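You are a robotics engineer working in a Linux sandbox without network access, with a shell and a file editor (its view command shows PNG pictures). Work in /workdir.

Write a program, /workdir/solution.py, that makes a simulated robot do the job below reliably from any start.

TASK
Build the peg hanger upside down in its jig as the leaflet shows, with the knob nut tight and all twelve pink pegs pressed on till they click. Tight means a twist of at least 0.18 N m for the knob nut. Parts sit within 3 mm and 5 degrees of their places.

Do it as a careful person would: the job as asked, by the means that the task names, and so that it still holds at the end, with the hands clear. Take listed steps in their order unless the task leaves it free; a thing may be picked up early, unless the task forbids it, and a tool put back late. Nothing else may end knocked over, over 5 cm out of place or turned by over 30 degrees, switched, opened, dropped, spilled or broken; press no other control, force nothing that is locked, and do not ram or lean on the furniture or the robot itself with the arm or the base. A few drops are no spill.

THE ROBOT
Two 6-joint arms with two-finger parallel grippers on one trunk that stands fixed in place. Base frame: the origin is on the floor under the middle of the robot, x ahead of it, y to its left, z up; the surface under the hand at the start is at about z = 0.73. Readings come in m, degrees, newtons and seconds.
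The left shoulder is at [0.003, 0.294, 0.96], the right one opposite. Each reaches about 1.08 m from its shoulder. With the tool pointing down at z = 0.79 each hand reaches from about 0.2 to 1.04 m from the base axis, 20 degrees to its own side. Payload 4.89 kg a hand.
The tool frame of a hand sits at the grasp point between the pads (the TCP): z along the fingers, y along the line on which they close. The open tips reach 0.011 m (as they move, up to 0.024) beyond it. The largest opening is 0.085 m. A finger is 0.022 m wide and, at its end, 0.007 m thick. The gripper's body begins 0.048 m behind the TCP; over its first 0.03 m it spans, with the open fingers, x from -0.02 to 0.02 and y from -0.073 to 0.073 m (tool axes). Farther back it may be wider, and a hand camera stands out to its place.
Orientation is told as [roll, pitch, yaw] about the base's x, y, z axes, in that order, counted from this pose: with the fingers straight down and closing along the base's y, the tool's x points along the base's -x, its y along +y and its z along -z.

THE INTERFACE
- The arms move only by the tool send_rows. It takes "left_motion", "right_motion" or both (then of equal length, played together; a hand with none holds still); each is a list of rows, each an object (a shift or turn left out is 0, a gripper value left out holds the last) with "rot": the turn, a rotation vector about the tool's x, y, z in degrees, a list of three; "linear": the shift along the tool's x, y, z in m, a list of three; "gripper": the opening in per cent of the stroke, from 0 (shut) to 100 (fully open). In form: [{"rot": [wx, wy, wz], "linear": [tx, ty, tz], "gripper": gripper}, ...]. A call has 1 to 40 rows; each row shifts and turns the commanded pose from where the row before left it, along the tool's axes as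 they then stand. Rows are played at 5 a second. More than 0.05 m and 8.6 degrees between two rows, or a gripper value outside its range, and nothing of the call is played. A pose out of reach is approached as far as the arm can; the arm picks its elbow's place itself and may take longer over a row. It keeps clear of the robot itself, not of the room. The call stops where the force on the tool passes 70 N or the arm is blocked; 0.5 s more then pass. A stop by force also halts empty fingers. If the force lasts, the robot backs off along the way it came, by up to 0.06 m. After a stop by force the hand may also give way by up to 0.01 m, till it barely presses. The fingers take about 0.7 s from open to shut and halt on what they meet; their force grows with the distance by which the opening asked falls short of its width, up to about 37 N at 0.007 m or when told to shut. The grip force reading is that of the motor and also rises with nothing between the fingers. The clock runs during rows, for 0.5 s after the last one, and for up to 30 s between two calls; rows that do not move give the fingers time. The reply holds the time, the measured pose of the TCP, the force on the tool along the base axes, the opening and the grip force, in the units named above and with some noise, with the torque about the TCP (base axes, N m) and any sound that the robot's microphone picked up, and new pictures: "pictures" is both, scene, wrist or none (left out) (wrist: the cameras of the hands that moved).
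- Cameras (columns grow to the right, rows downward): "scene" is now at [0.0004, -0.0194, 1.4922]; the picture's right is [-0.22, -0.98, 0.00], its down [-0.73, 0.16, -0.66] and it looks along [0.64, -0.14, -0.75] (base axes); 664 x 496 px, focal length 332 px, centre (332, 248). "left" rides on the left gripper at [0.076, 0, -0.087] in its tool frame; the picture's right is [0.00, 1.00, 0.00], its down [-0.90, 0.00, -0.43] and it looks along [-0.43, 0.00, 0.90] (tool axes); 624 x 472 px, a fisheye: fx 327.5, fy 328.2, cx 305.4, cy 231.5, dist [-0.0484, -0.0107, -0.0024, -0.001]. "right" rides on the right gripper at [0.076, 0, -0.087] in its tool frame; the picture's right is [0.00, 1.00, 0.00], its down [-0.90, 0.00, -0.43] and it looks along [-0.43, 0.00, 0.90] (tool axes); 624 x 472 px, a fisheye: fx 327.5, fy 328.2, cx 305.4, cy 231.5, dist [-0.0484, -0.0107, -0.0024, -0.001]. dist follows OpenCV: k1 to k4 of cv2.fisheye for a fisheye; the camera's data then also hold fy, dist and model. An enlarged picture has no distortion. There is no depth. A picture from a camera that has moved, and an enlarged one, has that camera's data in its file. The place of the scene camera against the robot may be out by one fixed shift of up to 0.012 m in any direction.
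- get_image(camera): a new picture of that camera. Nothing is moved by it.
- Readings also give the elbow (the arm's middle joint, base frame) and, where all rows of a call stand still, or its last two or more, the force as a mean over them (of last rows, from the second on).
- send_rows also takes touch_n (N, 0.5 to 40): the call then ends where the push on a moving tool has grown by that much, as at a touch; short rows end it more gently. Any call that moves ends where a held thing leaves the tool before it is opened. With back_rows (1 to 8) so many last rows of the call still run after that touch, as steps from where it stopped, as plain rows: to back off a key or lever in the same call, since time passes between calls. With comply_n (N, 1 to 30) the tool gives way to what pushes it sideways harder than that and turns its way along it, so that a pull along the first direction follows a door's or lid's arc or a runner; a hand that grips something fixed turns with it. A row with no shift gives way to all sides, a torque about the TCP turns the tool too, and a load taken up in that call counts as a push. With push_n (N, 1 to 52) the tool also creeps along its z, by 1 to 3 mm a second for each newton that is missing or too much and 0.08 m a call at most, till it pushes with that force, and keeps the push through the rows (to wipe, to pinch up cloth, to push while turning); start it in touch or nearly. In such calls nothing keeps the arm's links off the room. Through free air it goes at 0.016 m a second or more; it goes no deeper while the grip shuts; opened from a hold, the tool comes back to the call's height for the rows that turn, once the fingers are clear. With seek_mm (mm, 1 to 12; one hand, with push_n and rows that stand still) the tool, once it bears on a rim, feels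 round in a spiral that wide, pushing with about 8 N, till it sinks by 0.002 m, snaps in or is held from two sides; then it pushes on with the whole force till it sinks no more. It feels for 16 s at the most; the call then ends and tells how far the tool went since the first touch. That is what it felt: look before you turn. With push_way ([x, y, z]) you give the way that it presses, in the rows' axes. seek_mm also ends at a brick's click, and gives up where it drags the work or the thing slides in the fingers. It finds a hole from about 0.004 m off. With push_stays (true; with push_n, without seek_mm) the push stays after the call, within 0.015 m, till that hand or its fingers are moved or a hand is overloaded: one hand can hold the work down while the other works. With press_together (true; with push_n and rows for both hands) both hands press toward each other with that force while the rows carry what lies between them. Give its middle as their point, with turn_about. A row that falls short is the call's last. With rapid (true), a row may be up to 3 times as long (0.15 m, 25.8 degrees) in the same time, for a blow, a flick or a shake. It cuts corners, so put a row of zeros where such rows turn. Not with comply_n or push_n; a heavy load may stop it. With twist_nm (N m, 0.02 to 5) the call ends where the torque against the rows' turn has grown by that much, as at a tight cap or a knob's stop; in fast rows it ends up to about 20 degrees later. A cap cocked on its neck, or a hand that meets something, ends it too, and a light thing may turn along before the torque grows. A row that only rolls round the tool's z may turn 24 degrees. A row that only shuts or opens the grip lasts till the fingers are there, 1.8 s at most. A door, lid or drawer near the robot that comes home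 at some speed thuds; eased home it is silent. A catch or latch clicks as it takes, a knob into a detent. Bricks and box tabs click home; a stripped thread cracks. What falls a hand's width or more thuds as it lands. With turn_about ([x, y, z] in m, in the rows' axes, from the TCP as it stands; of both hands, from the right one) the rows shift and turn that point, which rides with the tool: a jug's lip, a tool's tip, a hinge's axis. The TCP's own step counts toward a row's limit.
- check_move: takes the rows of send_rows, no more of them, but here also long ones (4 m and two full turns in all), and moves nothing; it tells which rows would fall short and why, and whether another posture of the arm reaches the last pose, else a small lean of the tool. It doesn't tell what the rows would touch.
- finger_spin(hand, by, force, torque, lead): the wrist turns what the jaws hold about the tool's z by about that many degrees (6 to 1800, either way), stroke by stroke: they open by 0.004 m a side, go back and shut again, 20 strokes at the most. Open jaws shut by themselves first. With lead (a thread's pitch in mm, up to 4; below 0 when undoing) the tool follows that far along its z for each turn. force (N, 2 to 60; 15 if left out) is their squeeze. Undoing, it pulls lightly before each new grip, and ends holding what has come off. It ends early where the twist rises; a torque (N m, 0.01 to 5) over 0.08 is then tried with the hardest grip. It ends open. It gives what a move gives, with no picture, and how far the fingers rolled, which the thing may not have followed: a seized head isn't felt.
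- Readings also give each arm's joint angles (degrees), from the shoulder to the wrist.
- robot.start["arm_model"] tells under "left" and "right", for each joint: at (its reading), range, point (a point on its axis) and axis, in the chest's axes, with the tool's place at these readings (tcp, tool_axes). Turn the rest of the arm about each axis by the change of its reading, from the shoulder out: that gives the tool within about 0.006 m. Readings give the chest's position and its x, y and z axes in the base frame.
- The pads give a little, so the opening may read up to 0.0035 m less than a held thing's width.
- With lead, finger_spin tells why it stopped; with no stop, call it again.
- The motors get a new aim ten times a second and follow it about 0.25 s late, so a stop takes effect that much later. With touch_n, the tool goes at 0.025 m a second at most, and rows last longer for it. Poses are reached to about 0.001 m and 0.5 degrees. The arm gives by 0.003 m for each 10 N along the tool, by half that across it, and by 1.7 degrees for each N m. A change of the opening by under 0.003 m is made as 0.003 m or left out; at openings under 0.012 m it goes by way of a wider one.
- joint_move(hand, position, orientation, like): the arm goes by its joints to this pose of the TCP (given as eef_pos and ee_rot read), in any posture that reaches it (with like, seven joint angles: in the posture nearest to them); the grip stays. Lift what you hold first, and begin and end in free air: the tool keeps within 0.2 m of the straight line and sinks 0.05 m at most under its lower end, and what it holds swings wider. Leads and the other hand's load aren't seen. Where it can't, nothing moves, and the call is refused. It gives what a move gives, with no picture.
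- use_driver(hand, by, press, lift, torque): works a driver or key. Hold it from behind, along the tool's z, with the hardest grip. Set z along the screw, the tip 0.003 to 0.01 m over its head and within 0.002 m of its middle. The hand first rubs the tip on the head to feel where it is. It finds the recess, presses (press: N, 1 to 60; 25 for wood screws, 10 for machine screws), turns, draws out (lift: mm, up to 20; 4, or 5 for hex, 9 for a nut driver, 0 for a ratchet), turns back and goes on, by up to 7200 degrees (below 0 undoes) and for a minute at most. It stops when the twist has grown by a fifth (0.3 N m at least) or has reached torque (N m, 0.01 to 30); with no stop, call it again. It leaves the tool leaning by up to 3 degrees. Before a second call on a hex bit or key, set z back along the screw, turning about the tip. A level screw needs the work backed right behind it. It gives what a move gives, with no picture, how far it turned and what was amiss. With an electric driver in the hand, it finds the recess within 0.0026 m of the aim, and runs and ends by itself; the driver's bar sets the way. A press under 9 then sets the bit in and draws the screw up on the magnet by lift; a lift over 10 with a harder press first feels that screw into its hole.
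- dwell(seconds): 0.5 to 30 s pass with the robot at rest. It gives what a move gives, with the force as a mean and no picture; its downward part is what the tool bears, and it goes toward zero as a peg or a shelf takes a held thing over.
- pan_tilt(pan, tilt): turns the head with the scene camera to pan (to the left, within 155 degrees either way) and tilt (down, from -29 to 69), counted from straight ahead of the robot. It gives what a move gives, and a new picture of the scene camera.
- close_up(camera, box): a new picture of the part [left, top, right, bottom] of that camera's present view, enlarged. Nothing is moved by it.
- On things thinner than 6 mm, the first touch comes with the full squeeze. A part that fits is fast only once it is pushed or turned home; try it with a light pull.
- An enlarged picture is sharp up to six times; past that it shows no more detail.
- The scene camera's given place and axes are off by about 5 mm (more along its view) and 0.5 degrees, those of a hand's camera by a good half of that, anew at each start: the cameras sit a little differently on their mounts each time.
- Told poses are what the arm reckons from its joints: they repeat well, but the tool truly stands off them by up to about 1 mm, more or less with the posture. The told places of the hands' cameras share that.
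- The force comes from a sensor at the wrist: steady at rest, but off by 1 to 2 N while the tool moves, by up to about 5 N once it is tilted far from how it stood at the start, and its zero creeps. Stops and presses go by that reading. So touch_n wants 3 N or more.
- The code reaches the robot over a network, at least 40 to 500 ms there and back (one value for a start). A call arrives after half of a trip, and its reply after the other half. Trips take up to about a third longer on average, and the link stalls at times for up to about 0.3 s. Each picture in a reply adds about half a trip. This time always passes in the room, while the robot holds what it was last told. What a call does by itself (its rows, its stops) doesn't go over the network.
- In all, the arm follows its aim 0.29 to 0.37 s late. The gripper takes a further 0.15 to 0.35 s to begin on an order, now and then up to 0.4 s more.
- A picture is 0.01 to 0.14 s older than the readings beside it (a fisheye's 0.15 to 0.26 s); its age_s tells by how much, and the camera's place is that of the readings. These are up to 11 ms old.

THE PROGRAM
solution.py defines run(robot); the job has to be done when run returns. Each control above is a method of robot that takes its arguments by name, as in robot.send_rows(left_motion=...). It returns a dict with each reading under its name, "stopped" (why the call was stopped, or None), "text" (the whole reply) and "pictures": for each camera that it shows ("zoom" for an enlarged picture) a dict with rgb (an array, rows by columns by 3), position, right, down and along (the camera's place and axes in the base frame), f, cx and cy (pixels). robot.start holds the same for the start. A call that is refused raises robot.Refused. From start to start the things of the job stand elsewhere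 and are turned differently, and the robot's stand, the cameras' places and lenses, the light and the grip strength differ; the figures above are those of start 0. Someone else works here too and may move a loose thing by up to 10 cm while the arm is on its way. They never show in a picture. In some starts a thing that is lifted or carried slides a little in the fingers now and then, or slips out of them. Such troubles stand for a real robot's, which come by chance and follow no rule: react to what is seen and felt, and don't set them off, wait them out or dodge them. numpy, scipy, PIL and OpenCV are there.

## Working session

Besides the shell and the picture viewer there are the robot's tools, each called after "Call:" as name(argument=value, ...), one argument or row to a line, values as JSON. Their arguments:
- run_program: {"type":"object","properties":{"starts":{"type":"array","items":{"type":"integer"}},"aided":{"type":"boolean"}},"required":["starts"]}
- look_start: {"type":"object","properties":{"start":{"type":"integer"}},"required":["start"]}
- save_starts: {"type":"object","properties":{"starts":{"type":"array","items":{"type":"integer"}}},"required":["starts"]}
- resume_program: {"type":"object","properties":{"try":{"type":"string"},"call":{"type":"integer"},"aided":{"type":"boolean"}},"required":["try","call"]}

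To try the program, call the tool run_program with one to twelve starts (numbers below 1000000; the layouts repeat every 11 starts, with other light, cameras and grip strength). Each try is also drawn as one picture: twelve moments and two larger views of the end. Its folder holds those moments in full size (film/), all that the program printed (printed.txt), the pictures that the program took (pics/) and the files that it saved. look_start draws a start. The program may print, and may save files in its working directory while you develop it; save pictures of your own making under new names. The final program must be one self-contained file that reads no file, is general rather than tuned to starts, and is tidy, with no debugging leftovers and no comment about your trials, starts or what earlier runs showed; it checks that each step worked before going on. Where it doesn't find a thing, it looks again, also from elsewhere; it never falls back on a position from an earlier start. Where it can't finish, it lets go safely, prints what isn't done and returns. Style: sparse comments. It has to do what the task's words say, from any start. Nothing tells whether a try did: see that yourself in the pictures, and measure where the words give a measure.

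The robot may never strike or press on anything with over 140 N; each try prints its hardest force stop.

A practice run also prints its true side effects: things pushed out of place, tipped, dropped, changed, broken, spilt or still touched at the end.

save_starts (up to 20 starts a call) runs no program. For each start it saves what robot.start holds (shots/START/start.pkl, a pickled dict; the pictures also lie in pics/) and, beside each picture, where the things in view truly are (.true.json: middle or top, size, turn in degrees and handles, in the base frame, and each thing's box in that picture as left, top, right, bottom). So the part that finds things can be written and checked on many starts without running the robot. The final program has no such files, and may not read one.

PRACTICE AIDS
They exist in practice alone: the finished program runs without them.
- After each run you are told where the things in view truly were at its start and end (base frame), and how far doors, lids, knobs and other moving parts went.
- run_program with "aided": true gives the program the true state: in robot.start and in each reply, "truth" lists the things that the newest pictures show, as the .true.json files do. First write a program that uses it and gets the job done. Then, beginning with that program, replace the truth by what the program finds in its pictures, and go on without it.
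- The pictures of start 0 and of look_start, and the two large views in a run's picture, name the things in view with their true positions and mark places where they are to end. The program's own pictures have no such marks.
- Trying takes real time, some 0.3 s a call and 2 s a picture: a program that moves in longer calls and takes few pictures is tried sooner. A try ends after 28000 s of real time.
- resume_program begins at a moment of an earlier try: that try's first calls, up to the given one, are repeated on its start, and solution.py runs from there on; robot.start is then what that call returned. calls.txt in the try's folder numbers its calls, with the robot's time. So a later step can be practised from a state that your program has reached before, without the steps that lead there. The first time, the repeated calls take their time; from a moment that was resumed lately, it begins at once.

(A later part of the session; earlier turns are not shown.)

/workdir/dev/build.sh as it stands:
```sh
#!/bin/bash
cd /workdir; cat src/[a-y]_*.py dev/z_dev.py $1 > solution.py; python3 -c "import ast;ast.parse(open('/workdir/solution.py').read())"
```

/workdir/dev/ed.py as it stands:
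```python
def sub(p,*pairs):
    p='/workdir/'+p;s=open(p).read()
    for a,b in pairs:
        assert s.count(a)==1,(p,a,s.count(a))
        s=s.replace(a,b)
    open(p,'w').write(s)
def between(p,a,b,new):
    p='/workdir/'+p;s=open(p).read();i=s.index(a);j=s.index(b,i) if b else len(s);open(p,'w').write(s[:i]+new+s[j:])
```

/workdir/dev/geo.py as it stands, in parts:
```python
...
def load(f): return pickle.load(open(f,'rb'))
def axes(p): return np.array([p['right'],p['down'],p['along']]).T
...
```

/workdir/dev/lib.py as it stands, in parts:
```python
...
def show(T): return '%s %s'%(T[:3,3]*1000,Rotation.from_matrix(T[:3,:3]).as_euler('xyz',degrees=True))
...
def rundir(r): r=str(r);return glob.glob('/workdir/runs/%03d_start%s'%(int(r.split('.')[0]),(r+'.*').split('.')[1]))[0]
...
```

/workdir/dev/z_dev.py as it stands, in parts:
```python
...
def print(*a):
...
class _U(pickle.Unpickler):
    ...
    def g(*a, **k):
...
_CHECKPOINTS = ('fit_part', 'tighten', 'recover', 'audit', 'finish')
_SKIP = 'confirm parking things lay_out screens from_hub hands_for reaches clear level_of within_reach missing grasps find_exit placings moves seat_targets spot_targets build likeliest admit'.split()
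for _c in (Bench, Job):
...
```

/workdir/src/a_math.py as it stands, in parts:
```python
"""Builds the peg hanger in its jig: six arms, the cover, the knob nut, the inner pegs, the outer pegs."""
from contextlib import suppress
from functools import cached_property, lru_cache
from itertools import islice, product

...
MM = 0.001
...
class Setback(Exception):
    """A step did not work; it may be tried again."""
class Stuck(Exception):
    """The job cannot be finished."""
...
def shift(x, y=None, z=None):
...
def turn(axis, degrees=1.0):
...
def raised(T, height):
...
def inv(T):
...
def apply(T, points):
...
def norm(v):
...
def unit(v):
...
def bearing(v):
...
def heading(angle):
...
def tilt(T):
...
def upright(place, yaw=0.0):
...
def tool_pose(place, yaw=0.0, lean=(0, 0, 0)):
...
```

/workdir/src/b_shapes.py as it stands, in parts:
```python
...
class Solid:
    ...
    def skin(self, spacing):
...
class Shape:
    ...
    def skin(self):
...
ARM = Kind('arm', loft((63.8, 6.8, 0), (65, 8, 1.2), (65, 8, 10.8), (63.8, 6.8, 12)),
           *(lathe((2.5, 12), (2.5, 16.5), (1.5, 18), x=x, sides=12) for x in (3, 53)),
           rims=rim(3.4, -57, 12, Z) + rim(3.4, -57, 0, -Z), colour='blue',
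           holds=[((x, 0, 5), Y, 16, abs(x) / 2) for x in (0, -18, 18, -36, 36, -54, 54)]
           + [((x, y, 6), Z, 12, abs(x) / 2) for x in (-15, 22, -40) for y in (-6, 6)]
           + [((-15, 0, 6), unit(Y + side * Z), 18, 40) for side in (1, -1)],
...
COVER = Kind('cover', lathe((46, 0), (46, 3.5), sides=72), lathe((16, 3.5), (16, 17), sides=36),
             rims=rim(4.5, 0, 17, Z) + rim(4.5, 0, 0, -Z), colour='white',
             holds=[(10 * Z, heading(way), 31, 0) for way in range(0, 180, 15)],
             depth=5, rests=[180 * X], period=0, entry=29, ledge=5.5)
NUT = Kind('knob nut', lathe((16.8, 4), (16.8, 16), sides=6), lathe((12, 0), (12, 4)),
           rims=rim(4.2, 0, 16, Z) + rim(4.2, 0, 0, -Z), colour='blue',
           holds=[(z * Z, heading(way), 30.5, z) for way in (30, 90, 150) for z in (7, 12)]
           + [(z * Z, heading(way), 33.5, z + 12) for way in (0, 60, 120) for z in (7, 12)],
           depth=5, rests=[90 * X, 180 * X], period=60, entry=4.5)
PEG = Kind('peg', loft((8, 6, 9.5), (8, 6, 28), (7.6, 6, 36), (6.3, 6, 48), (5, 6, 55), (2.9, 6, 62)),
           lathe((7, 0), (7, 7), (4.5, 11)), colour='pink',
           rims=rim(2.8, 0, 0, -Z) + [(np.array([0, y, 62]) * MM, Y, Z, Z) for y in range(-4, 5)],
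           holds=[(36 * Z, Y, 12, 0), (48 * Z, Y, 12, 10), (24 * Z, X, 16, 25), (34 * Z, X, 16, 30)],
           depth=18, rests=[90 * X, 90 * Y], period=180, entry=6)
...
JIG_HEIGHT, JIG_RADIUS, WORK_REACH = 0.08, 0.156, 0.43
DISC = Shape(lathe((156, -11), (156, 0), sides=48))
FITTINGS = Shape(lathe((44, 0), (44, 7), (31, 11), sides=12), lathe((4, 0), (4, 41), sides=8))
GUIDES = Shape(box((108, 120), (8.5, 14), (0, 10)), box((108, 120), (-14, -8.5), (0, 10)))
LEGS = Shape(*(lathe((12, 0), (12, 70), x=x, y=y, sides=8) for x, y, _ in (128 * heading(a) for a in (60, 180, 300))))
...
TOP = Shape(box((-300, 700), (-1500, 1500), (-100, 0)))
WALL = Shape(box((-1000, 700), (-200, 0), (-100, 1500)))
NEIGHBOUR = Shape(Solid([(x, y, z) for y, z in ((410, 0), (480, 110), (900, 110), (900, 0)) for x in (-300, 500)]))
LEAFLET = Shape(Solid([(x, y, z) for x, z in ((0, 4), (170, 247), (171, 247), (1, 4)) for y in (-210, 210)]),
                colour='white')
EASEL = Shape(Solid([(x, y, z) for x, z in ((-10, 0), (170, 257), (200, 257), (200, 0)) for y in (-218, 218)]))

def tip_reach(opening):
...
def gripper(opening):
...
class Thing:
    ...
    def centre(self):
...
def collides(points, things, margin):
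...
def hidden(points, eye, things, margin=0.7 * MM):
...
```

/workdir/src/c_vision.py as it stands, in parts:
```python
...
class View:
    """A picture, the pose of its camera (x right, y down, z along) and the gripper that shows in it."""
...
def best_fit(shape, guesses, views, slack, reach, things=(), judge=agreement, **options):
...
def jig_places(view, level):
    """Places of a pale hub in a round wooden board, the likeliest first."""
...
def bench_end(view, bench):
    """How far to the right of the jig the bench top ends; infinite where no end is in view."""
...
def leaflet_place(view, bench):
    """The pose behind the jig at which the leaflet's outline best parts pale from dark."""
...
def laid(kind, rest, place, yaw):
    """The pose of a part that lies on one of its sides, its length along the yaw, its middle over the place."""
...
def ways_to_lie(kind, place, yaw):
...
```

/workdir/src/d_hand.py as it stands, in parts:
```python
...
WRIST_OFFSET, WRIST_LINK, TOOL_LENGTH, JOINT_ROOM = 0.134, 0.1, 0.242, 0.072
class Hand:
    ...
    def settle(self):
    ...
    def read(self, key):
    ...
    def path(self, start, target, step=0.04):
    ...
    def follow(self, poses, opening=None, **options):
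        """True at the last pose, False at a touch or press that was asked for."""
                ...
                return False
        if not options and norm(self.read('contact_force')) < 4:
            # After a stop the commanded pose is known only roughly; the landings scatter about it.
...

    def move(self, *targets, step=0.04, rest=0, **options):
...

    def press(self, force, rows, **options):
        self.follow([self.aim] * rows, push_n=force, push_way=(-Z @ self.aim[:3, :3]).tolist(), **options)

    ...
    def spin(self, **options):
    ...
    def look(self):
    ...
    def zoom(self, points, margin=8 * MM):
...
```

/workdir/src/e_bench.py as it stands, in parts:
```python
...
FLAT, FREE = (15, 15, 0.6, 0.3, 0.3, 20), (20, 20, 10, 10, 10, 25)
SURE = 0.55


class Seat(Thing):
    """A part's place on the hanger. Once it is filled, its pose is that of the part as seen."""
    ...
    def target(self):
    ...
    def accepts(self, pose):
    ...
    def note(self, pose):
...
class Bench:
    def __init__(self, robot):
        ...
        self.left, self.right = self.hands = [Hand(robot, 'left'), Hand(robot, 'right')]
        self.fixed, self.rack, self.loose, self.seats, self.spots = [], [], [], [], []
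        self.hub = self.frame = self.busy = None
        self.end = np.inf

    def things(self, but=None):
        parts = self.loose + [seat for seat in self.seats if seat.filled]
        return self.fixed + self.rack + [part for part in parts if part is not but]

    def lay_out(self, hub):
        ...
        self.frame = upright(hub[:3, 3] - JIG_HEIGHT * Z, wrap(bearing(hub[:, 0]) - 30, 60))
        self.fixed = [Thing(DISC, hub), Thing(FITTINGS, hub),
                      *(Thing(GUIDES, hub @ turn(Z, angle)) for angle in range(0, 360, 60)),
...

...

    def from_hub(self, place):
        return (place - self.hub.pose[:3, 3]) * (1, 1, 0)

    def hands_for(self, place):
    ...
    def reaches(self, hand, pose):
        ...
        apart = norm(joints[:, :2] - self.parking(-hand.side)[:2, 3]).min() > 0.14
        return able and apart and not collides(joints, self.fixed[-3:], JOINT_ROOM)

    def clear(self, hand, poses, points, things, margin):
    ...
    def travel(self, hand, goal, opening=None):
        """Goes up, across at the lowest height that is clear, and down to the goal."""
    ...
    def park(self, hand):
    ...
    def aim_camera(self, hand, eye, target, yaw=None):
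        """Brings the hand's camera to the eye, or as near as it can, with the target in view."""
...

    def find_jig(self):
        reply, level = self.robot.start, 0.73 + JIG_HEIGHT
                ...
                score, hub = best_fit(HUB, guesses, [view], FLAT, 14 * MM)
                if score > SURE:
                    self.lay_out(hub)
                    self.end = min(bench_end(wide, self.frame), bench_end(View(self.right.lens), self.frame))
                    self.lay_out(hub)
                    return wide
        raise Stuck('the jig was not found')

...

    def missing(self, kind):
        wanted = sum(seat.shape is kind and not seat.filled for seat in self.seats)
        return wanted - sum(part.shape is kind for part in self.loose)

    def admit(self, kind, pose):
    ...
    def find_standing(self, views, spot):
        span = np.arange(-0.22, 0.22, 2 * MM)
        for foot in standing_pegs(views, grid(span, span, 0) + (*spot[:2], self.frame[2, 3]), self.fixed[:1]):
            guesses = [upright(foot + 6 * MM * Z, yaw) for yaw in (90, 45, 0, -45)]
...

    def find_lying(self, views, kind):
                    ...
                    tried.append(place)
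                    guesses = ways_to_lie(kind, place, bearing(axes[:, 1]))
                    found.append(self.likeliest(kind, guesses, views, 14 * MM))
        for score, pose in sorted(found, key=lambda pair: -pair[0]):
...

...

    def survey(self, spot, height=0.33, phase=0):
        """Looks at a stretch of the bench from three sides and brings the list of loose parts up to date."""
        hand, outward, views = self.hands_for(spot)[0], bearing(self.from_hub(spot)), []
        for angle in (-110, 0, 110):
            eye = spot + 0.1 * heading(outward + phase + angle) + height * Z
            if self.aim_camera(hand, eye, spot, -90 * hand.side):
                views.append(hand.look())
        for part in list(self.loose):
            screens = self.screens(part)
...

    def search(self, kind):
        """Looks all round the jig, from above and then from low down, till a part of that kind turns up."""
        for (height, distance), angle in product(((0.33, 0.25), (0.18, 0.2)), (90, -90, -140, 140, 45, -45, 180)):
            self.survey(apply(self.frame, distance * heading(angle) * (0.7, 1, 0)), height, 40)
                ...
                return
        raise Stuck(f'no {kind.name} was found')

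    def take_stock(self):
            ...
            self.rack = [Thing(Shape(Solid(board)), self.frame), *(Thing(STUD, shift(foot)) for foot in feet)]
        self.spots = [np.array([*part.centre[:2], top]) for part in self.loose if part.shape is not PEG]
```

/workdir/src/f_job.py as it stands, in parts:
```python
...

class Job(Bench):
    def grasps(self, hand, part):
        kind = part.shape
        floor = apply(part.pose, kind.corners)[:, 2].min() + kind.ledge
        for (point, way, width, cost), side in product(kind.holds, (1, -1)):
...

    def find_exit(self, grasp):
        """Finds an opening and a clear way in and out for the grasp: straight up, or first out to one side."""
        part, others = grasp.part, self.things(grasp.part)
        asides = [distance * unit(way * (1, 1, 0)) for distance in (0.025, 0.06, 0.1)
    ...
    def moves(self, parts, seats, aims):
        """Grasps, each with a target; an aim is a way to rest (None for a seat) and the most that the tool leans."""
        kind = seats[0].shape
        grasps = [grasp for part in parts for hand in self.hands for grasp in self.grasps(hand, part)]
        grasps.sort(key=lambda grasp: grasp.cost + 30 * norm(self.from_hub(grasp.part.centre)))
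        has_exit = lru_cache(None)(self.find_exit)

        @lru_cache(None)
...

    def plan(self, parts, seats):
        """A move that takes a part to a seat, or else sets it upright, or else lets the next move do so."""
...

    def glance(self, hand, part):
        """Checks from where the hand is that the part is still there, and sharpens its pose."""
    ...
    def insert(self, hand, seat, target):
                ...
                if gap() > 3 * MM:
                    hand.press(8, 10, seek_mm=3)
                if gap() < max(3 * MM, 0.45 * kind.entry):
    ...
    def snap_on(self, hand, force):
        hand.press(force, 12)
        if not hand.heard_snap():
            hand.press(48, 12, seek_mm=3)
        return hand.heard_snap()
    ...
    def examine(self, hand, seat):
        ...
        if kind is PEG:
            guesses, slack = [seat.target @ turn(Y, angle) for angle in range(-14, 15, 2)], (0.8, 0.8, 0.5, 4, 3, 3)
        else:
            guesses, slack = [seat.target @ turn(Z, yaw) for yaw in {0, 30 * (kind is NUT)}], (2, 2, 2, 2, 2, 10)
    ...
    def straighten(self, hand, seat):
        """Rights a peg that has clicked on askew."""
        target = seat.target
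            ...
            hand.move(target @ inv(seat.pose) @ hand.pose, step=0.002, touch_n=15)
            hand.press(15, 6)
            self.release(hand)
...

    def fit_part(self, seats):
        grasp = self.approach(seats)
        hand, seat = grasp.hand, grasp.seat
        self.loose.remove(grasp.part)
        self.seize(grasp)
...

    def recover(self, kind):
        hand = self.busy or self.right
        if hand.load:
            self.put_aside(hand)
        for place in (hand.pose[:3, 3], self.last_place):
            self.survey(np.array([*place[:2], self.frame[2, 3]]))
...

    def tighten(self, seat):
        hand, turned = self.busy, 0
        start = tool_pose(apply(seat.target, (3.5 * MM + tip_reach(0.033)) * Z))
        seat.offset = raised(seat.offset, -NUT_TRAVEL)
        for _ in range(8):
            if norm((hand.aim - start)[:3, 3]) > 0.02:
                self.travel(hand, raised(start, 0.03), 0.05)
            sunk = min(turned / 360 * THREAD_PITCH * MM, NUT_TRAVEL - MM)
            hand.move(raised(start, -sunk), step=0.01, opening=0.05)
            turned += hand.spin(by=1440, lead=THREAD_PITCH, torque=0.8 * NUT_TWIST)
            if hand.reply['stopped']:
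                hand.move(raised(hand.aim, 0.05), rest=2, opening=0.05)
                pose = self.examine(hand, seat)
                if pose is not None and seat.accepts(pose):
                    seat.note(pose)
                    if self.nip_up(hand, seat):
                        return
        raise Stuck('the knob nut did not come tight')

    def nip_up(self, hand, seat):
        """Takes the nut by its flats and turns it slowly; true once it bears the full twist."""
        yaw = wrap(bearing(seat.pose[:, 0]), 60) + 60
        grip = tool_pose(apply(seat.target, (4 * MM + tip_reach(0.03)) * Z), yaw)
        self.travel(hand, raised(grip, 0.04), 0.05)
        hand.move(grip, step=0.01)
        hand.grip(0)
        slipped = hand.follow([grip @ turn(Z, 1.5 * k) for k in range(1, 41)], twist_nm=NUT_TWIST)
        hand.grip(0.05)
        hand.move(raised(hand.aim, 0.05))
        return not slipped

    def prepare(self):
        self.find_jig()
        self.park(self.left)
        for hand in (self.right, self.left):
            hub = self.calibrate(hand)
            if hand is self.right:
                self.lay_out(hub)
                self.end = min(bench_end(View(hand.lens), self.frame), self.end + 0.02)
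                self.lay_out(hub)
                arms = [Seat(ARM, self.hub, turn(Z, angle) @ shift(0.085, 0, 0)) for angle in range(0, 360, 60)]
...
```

```bash
cd /workdir && cat > /tmp/e.py <<'E'
exec(open('/workdir/dev/ed.py').read())
sub('src/b_shapes.py',
("((0, 4), (170, 247), (171, 247), (1, 4))","((0, 4), (143, 273), (144, 273), (1, 4))"),
("((-10, 0), (170, 257), (200, 257), (200, 0))","((-8, 0), (125, 282), (200, 282), (200, 0))"),
("""           holds=[(z * Z, heading(way), 30.5, z) for way in (30, 90, 150) for z in (7, 12)]
           + [(z * Z, heading(way), 33.5, z + 12) for way in (0, 60, 120) for z in (7, 12)],
           depth=5, rests=[90 * X, 180 * X], period=60, entry=4.5)""",
"""           holds=[(z * Z, heading(way), 33.5, z) for way in range(0, 180, 30) for z in (7, 12)],
           depth=5, rests=[90 * X, 90 * Y, 180 * X], period=60, entry=4.5)"""))
sub('src/e_bench.py',
("SURE = 0.55\n","""SURE = 0.55
# How a camera goes round a place: its distance to the side, its height, and the angle between its views.
HIGH, CLOSE, LOW = (0.1, 0.33, 110), (0.1, 0.19, 75), (0.2, 0.15, 35)
"""),
("""        self.fixed, self.rack, self.loose, self.seats, self.spots = [], [], [], [], []
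        self.hub = self.frame = self.busy = None
""","""        self.jig, self.bounds, self.rack, self.loose, self.seats, self.spots = [], [], [], [], [], []
        self.hub = self.frame = self.leaflet = self.busy = self.last_place = None
"""),
("return self.fixed + self.rack + [part","return self.jig + self.bounds + self.rack + [part"),
("collides(joints, self.fixed[-3:], JOINT_ROOM)","collides(joints, self.bounds, JOINT_ROOM)"),
("self.frame[2, 3]), self.fixed[:1]):","self.frame[2, 3]), self.jig[:1]):"),
("""                if score > SURE:
                    self.lay_out(hub)
                    self.end = min(bench_end(wide, self.frame), bench_end(View(self.right.lens), self.frame))
                    self.lay_out(hub)
                    return wide
""","""                guess = leaflet_place(wide, shift(place - JIG_HEIGHT * Z))
                likeness, leaflet = best_fit(LEAFLET, [guess], [wide], (15, 15, 0.1, 0.01, 0.3, 20), 14 * MM,
                                             [Thing(DISC, hub), self.left.body, self.right.body], pivot=0 * Z)
                if score > SURE and likeness > 0.6 * SURE:
                    self.leaflet = upright(leaflet[:3, 3] - hub[:3, 3], bearing(leaflet[:, 0]))
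                    self.lay_out(hub)
                    self.end = min(bench_end(wide, self.frame), bench_end(View(self.right.lens), self.frame))
                    return self.lay_out(hub)
"""),
("""    def missing(self, kind):
        wanted = sum(seat.shape is kind and not seat.filled for seat in self.seats)
        return wanted - sum(part.shape is kind for part in self.loose)
""","""    def stock(self, kind):
        return [part for part in self.loose if part.shape is kind]

    def missing(self, kind):
        return sum(seat.shape is kind and not seat.filled for seat in self.seats) - len(self.stock(kind))
"""),
("""                    guesses = ways_to_lie(kind, place, bearing(axes[:, 1]))
""","""                    along = np.append(axes[:, 1], 0)
                    unseen = kind.radius - np.ptp(points @ along) / 2
                    guesses = [pose for slide in ((0, unseen, -unseen) if unseen > 8 * MM else (0,))
                               for pose in ways_to_lie(kind, place + slide * along, bearing(along))]
"""),
("""    def survey(self, spot, height=0.33, phase=0):
        \"\"\"Looks at a stretch of the bench from three sides and brings the list of loose parts up to date.\"\"\"
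        hand, outward, views = self.hands_for(spot)[0], bearing(self.from_hub(spot)), []
        for angle in (-110, 0, 110):
            eye = spot + 0.1 * heading(outward + phase + angle) + height * Z
            if self.aim_camera(hand, eye, spot, -90 * hand.side):
                views.append(hand.look())
""","""    def survey(self, spot, stance=HIGH):
        \"\"\"Looks at a stretch of the bench and brings the list of loose parts up to date.\"\"\"
        views = [hand.look() for hand in self.circle(spot, stance)]
"""),
("""    def find_jig(self):""","""    def circle(self, place, stance):
        \"\"\"Yields the nearer hand each time that its camera has come to another side of the place.\"\"\"
        (distance, height, spread), hand = stance, self.hands_for(place)[0]
        for angle in bearing(self.from_hub(place)) + np.array([-spread, 0, spread]):
            eye = place + distance * heading(angle) + height * Z
            if self.aim_camera(hand, eye, place, -90 * hand.side if stance is HIGH else None):
                yield hand

    def find_jig(self):"""))
between('src/e_bench.py',"        self.fixed = [Thing(DISC","    def from_hub",'''        self.jig = [Thing(DISC, hub), Thing(FITTINGS, hub), Thing(LEGS, self.frame),
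                    *(Thing(GUIDES, hub @ turn(Z, angle)) for angle in range(0, 360, 60))]
        self.bounds = [Thing(TOP, self.frame), Thing(NEIGHBOUR, self.frame),
                       Thing(WALL, self.frame @ shift(0, -min(self.end, 0.75), 0)),
                       Thing(EASEL, shift(hub[:3, 3]) @ self.leaflet)]

    def screens(self, but=None):
        return [thing for thing in self.things(but)
                if thing.shape is not FITTINGS and thing not in self.bounds + self.rack]

''')
between('src/e_bench.py',"        for (height, distance), angle in product(((0.33","        raise Stuck(f'no {kind.name}",'''        for (stance, distance), angle in product(((HIGH, 0.25), (LOW, 0.13), (CLOSE, 0.28)),
                                                 (45, 90, 140, 180, -140, -90, -45)):
            self.survey(apply(self.frame, distance * heading(angle) * (0.75, 1, 0)), stance)
            if self.stock(kind):
                return self.stock(kind)
''')
between('src/f_job.py',"    def plan(self","    def glance",'''    def hemmed_in(self, part, but=None):
        grasps = (grasp for hand in self.hands for grasp in self.grasps(hand, part) if lean_of(grasp.pose) < 16)
        return not any(self.find_exit(grasp, but) for grasp in grasps)

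    def touches(self, part):
        """Poses that set shut finger tips on top of the part, the most upright first."""
        pads = np.vstack([solid.corners for solid in gripper(0).solids[:2]])
        top = part.skin[:, 2].max() - 6 * MM * (part.shape is ARM and tilt(part.pose) < 45)
        points = apply(part.pose, np.unique([hold[0] * (1, 0, 1) for hold in part.shape.holds], axis=0))
        for lean, hand, point, aside, yaw in product((0, 15, 30, 45, 55, 63, 70), self.hands_for(part.centre),
                                                     sorted(points, key=lambda point: norm(point - part.centre)),
                                                     (0, 30, -30), (0, 180)):
            outward = bearing(self.from_hub(point)) + aside
            pose = tool_pose(0 * Z, outward + yaw, lean * heading(outward + 90))
            corners = apply(pose, pads)
            lowest = corners[corners[:, 2] < corners[:, 2].min() + MM].mean(0)
            yield Grasp(hand, part, shift(np.array([*point[:2], top]) - lowest) @ pose, 0, lean)

    def drags(self, part):
        """Ways to draw a hemmed-in part to where it can be gripped."""
        if not self.hemmed_in(part):
            return
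        others, fingers = self.things(part), gripper(0).skin
        pulls = [shift(distance * heading(bearing(self.from_hub(part.centre)) + angle))
                 for distance, angle in product((0.05, 0.08, 0.12, 0.16), (0, 35, -35, 70, -70, 120, -120, 180))]

        @lru_cache(None)
        def frees(k):
            swept = [part.skin + share * pulls[k][:3, 3] + 3 * MM * Z for share in np.linspace(0.1, 1.1, 11)]
            short = Thing(part.shape, shift(0.8 * pulls[k][:3, 3]) @ part.pose)
            return (self.on_bench(apply(pulls[k], part.centre)) and not collides(np.vstack(swept), others, 0)
                    and not self.hemmed_in(short, part))

        for grasp in self.touches(part):
            over = raised(grasp.pose, 9 * MM)
            if self.clear(grasp.hand, [over, grasp.pose], fingers, others, 3 * MM):
                for k, pull in enumerate(pulls):
                    way = grasp.hand.path(over, pull @ over, 0.012)
                    way += [raised(pose, -9 * MM) for pose in way] + [raised(way[-1], z) for z in (0.02, 0.05, 0.1)]
                    if self.clear(grasp.hand, way, fingers, others, 3 * MM) and frees(k):
                        grasp.opening, grasp.exit, grasp.target = 0, [over, pull @ over], pull @ part.pose
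                        yield grasp

    def plan(self, parts, seats):
        """A move that takes a part to a seat, or else sets it upright, or else lets the next move do so."""
        kind = seats[0].shape
        gentle = [(None, 32), *((rest, 51) for rest in kind.rests[:1] + kind.topples)]
        steep = [*((rest, 64) for rest in kind.rests[:1] + kind.topples), (None, 56)]
        sideways = [(rest, lean) for lean in (21, 51, 64) for rest in kind.rests if 89 < tilt(rest) < 91]
        shifts = (grasp for grasp in islice(self.moves(parts, seats, sideways), 40)
                  if any(self.moves([Thing(kind, grasp.target)], seats, gentle + steep)))
        for grasp in chain(self.moves(parts, seats, gentle), *map(self.drags, parts),
                           self.moves(parts, seats, steep), shifts):
            return grasp
        self.last_place = parts[0].centre
        raise Setback(f'no way was found to take the {kind.name}')

    def study(self, part):
        """Looks closely, from several sides, at a part that may lie in any way."""
        kind, covered = part.shape, hidden(part.skin, part.centre + Z, self.jig[:1]).any()
        views = [hand.zoom(part.skin, 20 * MM) for hand in self.circle(part.centre, LOW if covered else CLOSE)]
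        if not views:
            return SURE
        place = np.array([*part.centre[:2], part.skin[:, 2].min()])
        length = np.linalg.svd((part.skin - part.centre)[:, :2], full_matrices=False)[2][0]
        score, part.pose = self.likeliest(kind, [part.pose] + ways_to_lie(kind, place, bearing(length)), views,
                                          10 * MM, part)
        return score

''')
sub('src/f_job.py',
("    def find_exit(self, grasp):","    def find_exit(self, grasp, but=None):"),
("part, others = grasp.part, self.things(grasp.part)","part, others = grasp.part, self.things(but or grasp.part)"),
("""        kind = seats[0].shape
        if not any(part.shape is kind for part in self.loose):
            self.search(kind)
        parts = [part for part in self.loose if part.shape is kind]
""","""        parts = self.stock(seats[0].shape) or self.search(seats[0].shape)
"""),
("""    def fit_part(self, seats):
        grasp = self.approach(seats)
        hand, seat = grasp.hand, grasp.seat
""","""    def drag(self, grasp):
        hand, part = grasp.hand, grasp.part
        hand.move(raised(grasp.exit[1], 0.03), opening=0)
        hand.move(*grasp.exit[::-1], raised(grasp.pose, -5 * MM), step=0.005, touch_n=4)
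        off = (hand.pose - grasp.pose)[:3, 3]
        if norm(off[:2]) < 4 * MM and -3 * MM < off[2] < 8 * MM:
            pull = grasp.target @ inv(part.pose)
            hand.press(8, [hand.aim] * 3 + hand.path(hand.aim, pull @ hand.aim, 0.005))
            part.pose = grasp.target
        hand.move(raised(hand.aim, max(grasp.exit[0][2, 3] - hand.aim[2, 3], 3 * MM)), grasp.exit[1],
                  raised(grasp.exit[1], 0.04), step=0.008)
        self.confirm(part, self.study(part))

    def fit_part(self, seats):
        grasp = self.approach(seats)
        if not grasp.width:
            return self.drag(grasp)
        hand, seat = grasp.hand, grasp.seat
"""),
("hand.press(8, 10, seek_mm=3)","hand.press(8, seek_mm=3)"),
("hand.press(force, 12)","hand.press(force)"),
("hand.press(48, 12, seek_mm=3)","hand.press(48, seek_mm=3)"),
("hand.press(15, 6)","hand.press(35)"),
('"""Rights a peg that has clicked on askew."""','"""Rights a peg that sits askew and presses it home."""'),
("""            guesses, slack = [seat.target @ turn(Y, angle) for angle in range(-14, 15, 2)], (0.8, 0.8, 0.5, 4, 3, 3)
""","""            guesses = [seat.target @ turn(Y, angle) for angle in range(-14, 15, 2)] + [raised(seat.target, kind.entry)]
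            slack = (0.8, 0.8, 0.5, 4, 3, 3)
"""),
("""    def recover(self, kind):
        hand = self.busy or self.right
        if hand.load:
            self.put_aside(hand)
""","""    def let_go(self, hand):
        if hand.load:
            self.put_aside(hand)
        elif hand.read('gripper_force') > 10:
            hand.grip(hand.width + 2 * RELEASE)

    def recover(self, kind):
        hand = self.busy or self.right
        self.let_go(hand)
"""))
between('src/f_job.py',"    def tighten(self",None,'''    def tighten(self, seat):
        hand, turned = self.busy or self.right, 0
        self.let_go(hand)
        home = tool_pose(apply(seat.target, (3.5 * MM + tip_reach(0.033)) * Z))
        for _ in range(6):
            if norm((hand.aim - home)[:3, 3]) > 0.02:
                self.travel(hand, raised(home, 0.04), 0.05)
            hand.move(raised(home, max(NUT_TRAVEL - turned / 360 * THREAD_PITCH * MM, MM)), step=0.01, opening=0.05)
            turned += hand.spin(by=1440, lead=THREAD_PITCH, torque=0.8 * NUT_TWIST)
            if hand.reply['stopped'] and self.nip_up(hand, home):
                pose = self.examine(hand, seat)
                if pose is not None and seat.accepts(pose):
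                    self.tight = True
                    return seat.note(pose)
        raise Setback('the knob nut did not come tight')

    def nip_up(self, hand, home):
        """Turns the nut on by small steps; true once it bears the full twist at rest."""
        grip = raised(home, max(hand.aim[2, 3] - home[2, 3], 0))
        hand.move(grip, opening=0.05, rest=2)
        slack, twist = hand.read('torque')[2], 0.0
        hand.grip(0)
        for angle in range(2, 100, 2):
            hand.move(grip @ turn(Z, angle), rest=3)
            twist = slack - hand.read('torque')[2]
            if twist > NUT_TWIST:
                break
        hand.grip(0.05)
        hand.settle()
        hand.move(raised(hand.aim, 0.05), rest=2)
        return twist > 0.75 * NUT_TWIST

    def prepare(self):
        self.find_jig()
        persist(self.park, self.left)
        hub = persist(self.calibrate, self.right)
        self.lay_out(hub)
        self.end = min(bench_end(View(self.right.lens), self.frame), self.end + 0.02)
        self.lay_out(hub)
        arms = [Seat(ARM, self.hub, turn(Z, angle) @ shift(0.085, 0, 0)) for angle in range(0, 360, 60)]
        self.seats = [*arms, Seat(COVER, self.hub, shift(0, 0, 0.012)),
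                      Seat(NUT, self.hub, shift(0, 0, 0.029 + NUT_TRAVEL)),
                      *(Seat(PEG, arm, shift(x, 0, 0.012)) for x in (0.003, 0.053) for arm in arms)]
        persist(self.survey, apply(self.frame, (0.02, -0.27, 0)))
        self.left.offset = (hub - persist(self.calibrate, self.left))[:3, 3]
        self.left.aim = shift(self.left.offset) @ self.left.aim
        self.last_place = apply(self.frame, (0.02, 0.27, 0))
        persist(self.survey, self.last_place)
        self.take_stock()

    def build(self):
        self.prepare()
        arms, (cover, nut), inner, outer = self.seats[:6], self.seats[6:8], self.seats[8:14], self.seats[14:]
        self.fill(arms)
        self.fill([cover])
        self.fill([nut])
        nut.offset = raised(nut.offset, -NUT_TRAVEL)
        persist(self.tighten, nut)
        self.fill(inner)
        self.fill(outer, inner)

    def left_to_do(self):
        empty = Counter(seat.shape.name for seat in self.seats if not (seat.filled and seat.accepts(seat.pose)))
        steps = [f'fit {count} x {name}' for name, count in empty.items()] + ['tighten the knob nut'] * (not self.tight)
        return (', '.join(steps) or 'check the pegs') if self.seats else 'everything'

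    def stand_clear(self):
        if self.busy:
            self.let_go(self.busy)
            self.park(self.busy)


def persist(step, *arguments):
    for _ in range(2):
        try:
            return step(*arguments)
        except Setback as setback:
            print(f'Trying again: {setback}.')
    return step(*arguments)


def run(robot):
    job = Job(robot)
    try:
        job.build()
        print('The hanger is built.')
    except (Stuck, Setback) as trouble:
        print(f'Not finished: {trouble}. Left to do: {job.left_to_do()}.')
    try:
        persist(job.stand_clear)
    except (Stuck, Setback) as trouble:
        print(f'The hands are not clear: {trouble}.')
''')
sub('src/f_job.py',("class Job(Bench):\n","class Job(Bench):\n    tight = False\n\n"))
sub('src/a_math.py',("from contextlib","from collections import Counter\nfrom contextlib"),("import islice","import chain, islice"))
sub('src/d_hand.py',("""    def press(self, force, rows, **options):
        self.follow([self.aim] * rows, push_n""","""    def press(self, force, poses=None, **options):
        self.follow(poses or [self.aim] * 12, push_n"""),
("if not options and norm(self.read('contact_force')) < 4:","if not options and norm(self.read('contact_force')) < 4:"))
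sub('dev/z_dev.py',("likeliest admit'","likeliest admit circle stock hemmed_in touches drags on_bench'"))
E
python3 /tmp/e.py; sed -n '/def within_reach/,/^$/p' src/e_bench.py
```

```text
    def within_reach(self, place):
        x, y, z = apply(inv(self.frame), place)
        return abs(x) < 0.36 and -self.end < y < WORK_REACH and 0 < z < JIG_HEIGHT + 0.06
```

```bash
cd /workdir && cat > /tmp/e.py <<'E'
exec(open('/workdir/dev/ed.py').read())
sub('src/f_job.py',
("""            return (self.on_bench(apply(pulls[k], part.centre)) and not collides(np.vstack(swept), others, 0)
                    and not self.hemmed_in(short, part))
""","""            on_bench = swept[-1][:, 0].min() >= min(self.front, part.skin[:, 0].min())
            return on_bench and not collides(np.vstack(swept), others, 0) and not self.hemmed_in(short, part)
"""))
sub('src/e_bench.py',("        self.end = np.inf\n","        self.end = self.front = np.inf\n"),
("for part in self.loose if part.shape is not PEG]\n","for part in self.loose if part.shape is not PEG]\n        self.front = min(thing.skin[:, 0].min() for thing in self.loose + self.jig)\n"))
E
python3 /tmp/e.py
cat >> dev/lib.py <<'E'
def oldjob(r,n):
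    J=job(r,n)
    if not hasattr(J,'bounds'):
        s=int(rundir(r).split('start')[1]);d=pickle.load(open(f'/workdir/shots/{s}/start.pkl','rb'));v=View(d['pictures']['scene']);j=jig_places(v,0.81)[0]
        _,L=best_fit(LEAFLET,[leaflet_place(v,shift(j-0.08*Z))],[v],(15,15,.1,.01,.3,20),14*MM,[Thing(DISC,shift(j))],pivot=0*Z)
        J.leaflet=upright(L[:3,3]-j,bearing(L[:,0]));J.lay_out(J.hub.pose);J.front=J.hub.pose[0,3]-0.2
    return J
def gs(g): return '%s w%.0f lean %.0f at %s aside %s -> %s %s'%(g.hand.name,g.width*1000,lean_of(g.pose),apply(inv(g.part.pose),apply(g.pose,tip_reach(g.width)*Z))*1000,(g.exit[1]-g.pose)[:3,3]*1000,'seat' if g.seat else 'spot',show(g.target))
KEEP_OUT=NEIGHBOUR
E
cat > /tmp/a.py <<'E'
exec(open('/workdir/dev/lib.py').read())
J=oldjob('15.4',106)
seats=[s for s in J.seats[:6] if not s.filled]
t=time.time();print(gs(J.plan(J.stock(ARM),seats)),time.time()-t)
J=oldjob('15.6',112)
seats=[s for s in J.seats[:6] if not s.filled]
t=time.time();print(gs(J.plan(J.stock(ARM),seats)),time.time()-t)
J.loose=[p for p in J.loose if p.shape is not ARM]
rng=np.random.default_rng(0)
for k in range(200):
    a=rng.uniform(30,160);r=rng.uniform(0.07,0.2);P=J.frame@upright(r*heading(a),rng.uniform(-25,25));p=Thing(ARM,P)
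    if collides(p.skin+0.002*Z,J.things(),0): continue
    J.loose.append(p);t=time.time()
    try: s=gs(J.plan([p],seats))
    except Setback as e: s=str(e)
    J.loose.remove(p);print('%.0f %.0f %.0f'%(r*1000,a,bearing(P[:,0])),s[:110],'%.1f'%(time.time()-t),flush=True)
    if k>24:break
E
timeout 400 python3 /tmp/a.py
```

```text
left w0 lean 0 at [-54.     0.02  12.  ] aside [-2.23 49.95  9.  ] -> spot [559.73  28.44 731.34] [ 0.16 -0.    0.25] 0.7675302028656006
left w16 lean 0 at [0.   0.   1.25] aside [ 0.  0. 22.] -> seat [446.11 -97.53 809.46] [  0.     0.   150.07] 0.12390971183776855
105 113 -23 right w16 lean 46 at [-51.12   0.     7.48] aside [-38.88  92.13   9.  ] -> spot [378.87  76.67 729.46] [   0. 0.9
165 109 2 left w16 lean 30 at [-52.    -0.     5.55] aside [-8.11 23.65 22.  ] -> spot [378.87  76.67 729.46] [  0.   0. 0.7
176 152 -25 left w16 lean 0 at [-18.    0.    1.3] aside [-52.8   28.51  22.  ] -> seat [519.66 -54.94 809.46] [ 0.    0.  0.3
74 141 12 no way was found to take the arm 1.4
182 53 2 left w16 lean 0 at [36.  -0.   1.3] aside [15.08 19.94 22.  ] -> spot [685.46 150.2  729.46] [  0.   0. -60.] 0.7
120 110 25 no way was found to take the arm 1.3
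159 158 8 left w16 lean 20 at [-16.63   0.     4.21] aside [-99.12 -13.22   9.  ] -> seat [519.66 -54.94 809.46] [ 0.    1.0
121 119 -18 left w16 lean 38 at [-51.54   0.     6.53] aside [-49.35  86.97  22.  ] -> spot [378.87  76.67 729.46] [  0.   0.8
138 124 -9 left w16 lean 20 at [-52.63   0.     4.21] aside [-55.73  83.03  22.  ] -> spot [378.87  76.67 729.46] [  0.   3.0
186 93 22 left w16 lean 10 at [53.31 -0.    2.78] aside [ 0.  0. 22.] -> seat [446.11 -97.53 809.46] [  0.     0.   150. 0.1
144 77 -9 left w0 lean 45 at [50.78 -7.08 18.01] aside [18.56 77.82  9.  ] -> spot [571.8   78.25 729.46] [ 0.    0.   - 1.4
114 107 -5 right w0 lean 55 at [-49.49  -4.84  19.27] aside [-23.83  76.37   9.  ] -> spot [462.    45.19 729.46] [ 0.    1.5
100 146 6 left w0 lean 55 at [-48.08  -2.95  19.27] aside [-41.36  28.1    9.  ] -> spot [396.09 -55.91 729.46] [0.   0. 1.6
184 61 -22 left w0 lean 0 at [-0.  0. 12.] aside [24.09 43.81  9.  ] -> spot [632.5   65.06 729.46] [  0.   0. -22.] 0.4
90 74 -2 no way was found to take the arm 1.4
100 134 -22 left w0 lean 55 at [-47.63  -1.79  19.27] aside [-49.01   9.89   9.  ] -> spot [401.81 -57.64 729.46] [  0.    5.5
96 83 -20 no way was found to take the arm 1.4
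109 105 9 no way was found to take the arm 1.5
192 56 -7 left w16 lean 0 at [54.   0.   1.3] aside [ 0.  0. 22.] -> seat [446.11 -97.53 809.46] [  0.     0.   150.07] 0.2
152 44 21 no way was found to take the arm 12.9
194 87 0 left w16 lean 20 at [52.63  0.    4.21] aside [ 0.  0. 22.] -> seat [446.11 -97.53 809.46] [  0.     0.   150. 0.2
151 85 25 left w16 lean 30 at [52.   -0.    5.55] aside [ 4.86 59.8  22.  ] -> seat [446.11 -97.53 809.46] [  0.     0.  0.4
```

```bash
cd /workdir && cat > /tmp/b.py <<'E'
exec(open('/workdir/dev/lib.py').read())
J=oldjob('15.6',112)
J.loose=[p for p in J.loose if p.shape is not ARM]
pads = np.vstack([solid.corners for solid in gripper(0).solids[:2]]);f=gripper(0).skin
for yaw in (0,180,90):
  for lean in (45,55,63,67,70,74,78,82):
    out=[]
    for az in (90,120):
        P=tool_pose(0*Z,az+yaw,lean*heading(az+90));c=apply(P,pads);lo=c[c[:,2]<c[:,2].min()+MM].mean(0)
        for up in (4,9):
            rs=[r for r in range(40,170,3) if not any(collides(apply(shift(apply(J.frame,r*MM*heading(az)+(12+u)*MM*Z)-lo)@P,f),J.things(),3*MM) for u in (0,up))]
            out.append(min(rs) if rs else None)
        T=shift(apply(J.frame,100*MM*heading(az)+12*MM*Z)-lo)@P
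        out.append([int(J.reaches(h,T)) for h in J.hands])
    print(yaw,lean,out)
E
python3 /tmp/b.py
```

```text
0 45 [151, 154, [1, 1], 151, 154, [1, 1]]
0 55 [136, 145, [0, 1], 136, 145, [0, 1]]
0 63 [130, 139, [0, 1], 130, 139, [0, 1]]
0 67 [118, 127, [0, 1], 118, 127, [0, 1]]
0 70 [None, None, [0, 1], None, None, [0, 1]]
0 74 [None, None, [0, 1], None, None, [0, 0]]
0 78 [None, None, [0, 1], None, None, [0, 0]]
0 82 [None, None, [0, 0], None, None, [0, 0]]
180 45 [151, 154, [1, 1], 151, 154, [1, 1]]
180 55 [136, 145, [0, 1], 136, 145, [0, 1]]
180 63 [None, None, [0, 1], None, None, [0, 1]]
180 67 [None, None, [0, 1], None, None, [0, 1]]
180 70 [None, None, [0, 1], None, None, [0, 1]]
180 74 [None, None, [0, 1], None, None, [0, 0]]
180 78 [None, None, [0, 1], None, None, [0, 0]]
180 82 [None, None, [0, 0], None, None, [0, 0]]
90 45 [157, 157, [0, 1], 157, 157, [1, 1]]
90 55 [145, 148, [0, 1], 145, 148, [0, 1]]
90 63 [None, None, [0, 1], None, None, [0, 1]]
90 67 [None, None, [0, 1], None, None, [0, 1]]
90 70 [None, None, [0, 1], None, None, [0, 1]]
90 74 [None, None, [0, 1], None, None, [0, 0]]
90 78 [None, None, [0, 1], None, None, [0, 0]]
90 82 [None, None, [0, 0], None, None, [0, 0]]
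```

```bash
cd /workdir && cat > /tmp/e.py <<'E'
exec(open('/workdir/dev/ed.py').read())
between('src/f_job.py',"        points = apply(part.pose, np.unique","            outward = bearing(self.from_hub(point)) + aside",'''        outer = max((apply(part.pose, hold[0]) for hold in part.shape.holds), key=lambda at: norm(self.from_hub(at)))
        points = part.centre, outer, outer + 4 * MM * unit(self.from_hub(outer))
        for lean, hand, point, aside, yaw in product((0, 15, 30, 45, 55, 62, 67), self.hands_for(part.centre), points,
                                                     (0, 30, -30), (0, 180)):
''')
E
python3 /tmp/e.py; dev/build.sh
cat > dev/pl.py <<'E'
exec(open('/workdir/dev/lib.py').read())
def solve(J,p,seats,verbose=False):
    J.loose.append(p);out=[];t=time.time()
    for _ in range(5):
        try: g=J.plan([p],seats)
        except Setback as e: out.append('NO WAY');break
        out.append('%s%.0f/%.0f%s'%(g.hand.name[0],lean_of(g.pose),lean_of(g.target@inv(g.held)),'seat' if g.seat else 'drag' if not g.width else 't%.0f'%tilt(g.target)))
        if verbose: print(gs(g))
        if g.seat: break
        p.pose=g.target
        if p.shape is ARM and 30<tilt(p.pose)<50: p.pose=upright((*p.centre[:2],J.frame[2,3]),bearing(p.pose[:,0]))
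    J.loose.remove(p);return ' '.join(out)+' %.0fs'%(time.time()-t)
E
cat > /tmp/a.py <<'E'
exec(open('/workdir/dev/pl.py').read())
J=oldjob('15.3',147)
nut=J.stock(NUT)[0];J.loose.remove(nut)
import cProfile
cProfile.run("print(solve(J,Thing(NUT,laid(NUT,NUT.rests[1],apply(J.frame,(-.13,-.25,0)),30)),J.seats[7:8],True),flush=True)",'/tmp/p')
import pstats;pstats.Stats('/tmp/p').sort_stats('cumtime').print_stats(14)
E
timeout 500 python3 /tmp/a.py | cut -c1-150
```

```text
right w34 lean 0 at [ 0. -5.  7.] aside [ 0.  0. 22.] -> spot [399.16 106.61 744.51] [ 90.   0. 120.]
left w34 lean 46 at [-0.   -3.47  8.4 ] aside [ 0.  0. 22.] -> spot [391.87 199.92 729.96] [  0.   0. 120.]
left w34 lean 0 at [0. 0. 2.] aside [ 0.  0. 22.] -> seat [ 520.   -140.12  846.46] [ 0.    0.   60.05]
r0/0t90 l46/44t0 l0/0seat 5s
Thu Dec 31 14:24:58 2026    /tmp/p

         5413606 function calls (5395664 primitive calls) in 5.064 seconds

   Ordered by: cumulative time
   List reduced from 309 to 14 due to restriction <14>

   ncalls  tottime  percall  cumtime  percall filename:lineno(function)
        1    0.000    0.000    5.064    5.064 {built-in method builtins.exec}
        1    0.000    0.000    5.064    5.064 <string>:1(<module>)
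        1    0.000    0.000    5.063    5.063 <string>:2(solve)
        3    0.001    0.000    5.058    1.686 /workdir/src/f_job.py:165(plan)
       10    0.005    0.001    4.971    0.497 /workdir/src/f_job.py:99(moves)
22991/5174    0.035    0.000    3.633    0.001 {built-in method builtins.any}
     6736    0.009    0.000    3.024    0.000 /workdir/src/b_shapes.py:192(collides)
   140351    0.308    0.000    2.759    0.000 /workdir/src/b_shapes.py:194(<genexpr>)
        2    0.000    0.000    2.662    1.331 /workdir/src/f_job.py:171(<genexpr>)
       12    0.054    0.005    1.990    0.166 /workdir/src/f_job.py:69(placings)
        4    0.000    0.000    1.982    0.496 /workdir/src/f_job.py:106(targets)
        3    0.008    0.003    1.982    0.661 /workdir/src/f_job.py:88(spot_targets)
3179/3098    0.001    0.000    1.705    0.001 {built-in method builtins.all}
     3170    0.003    0.000    1.683    0.001 /workdir/src/e_bench.py:68(clear)
```

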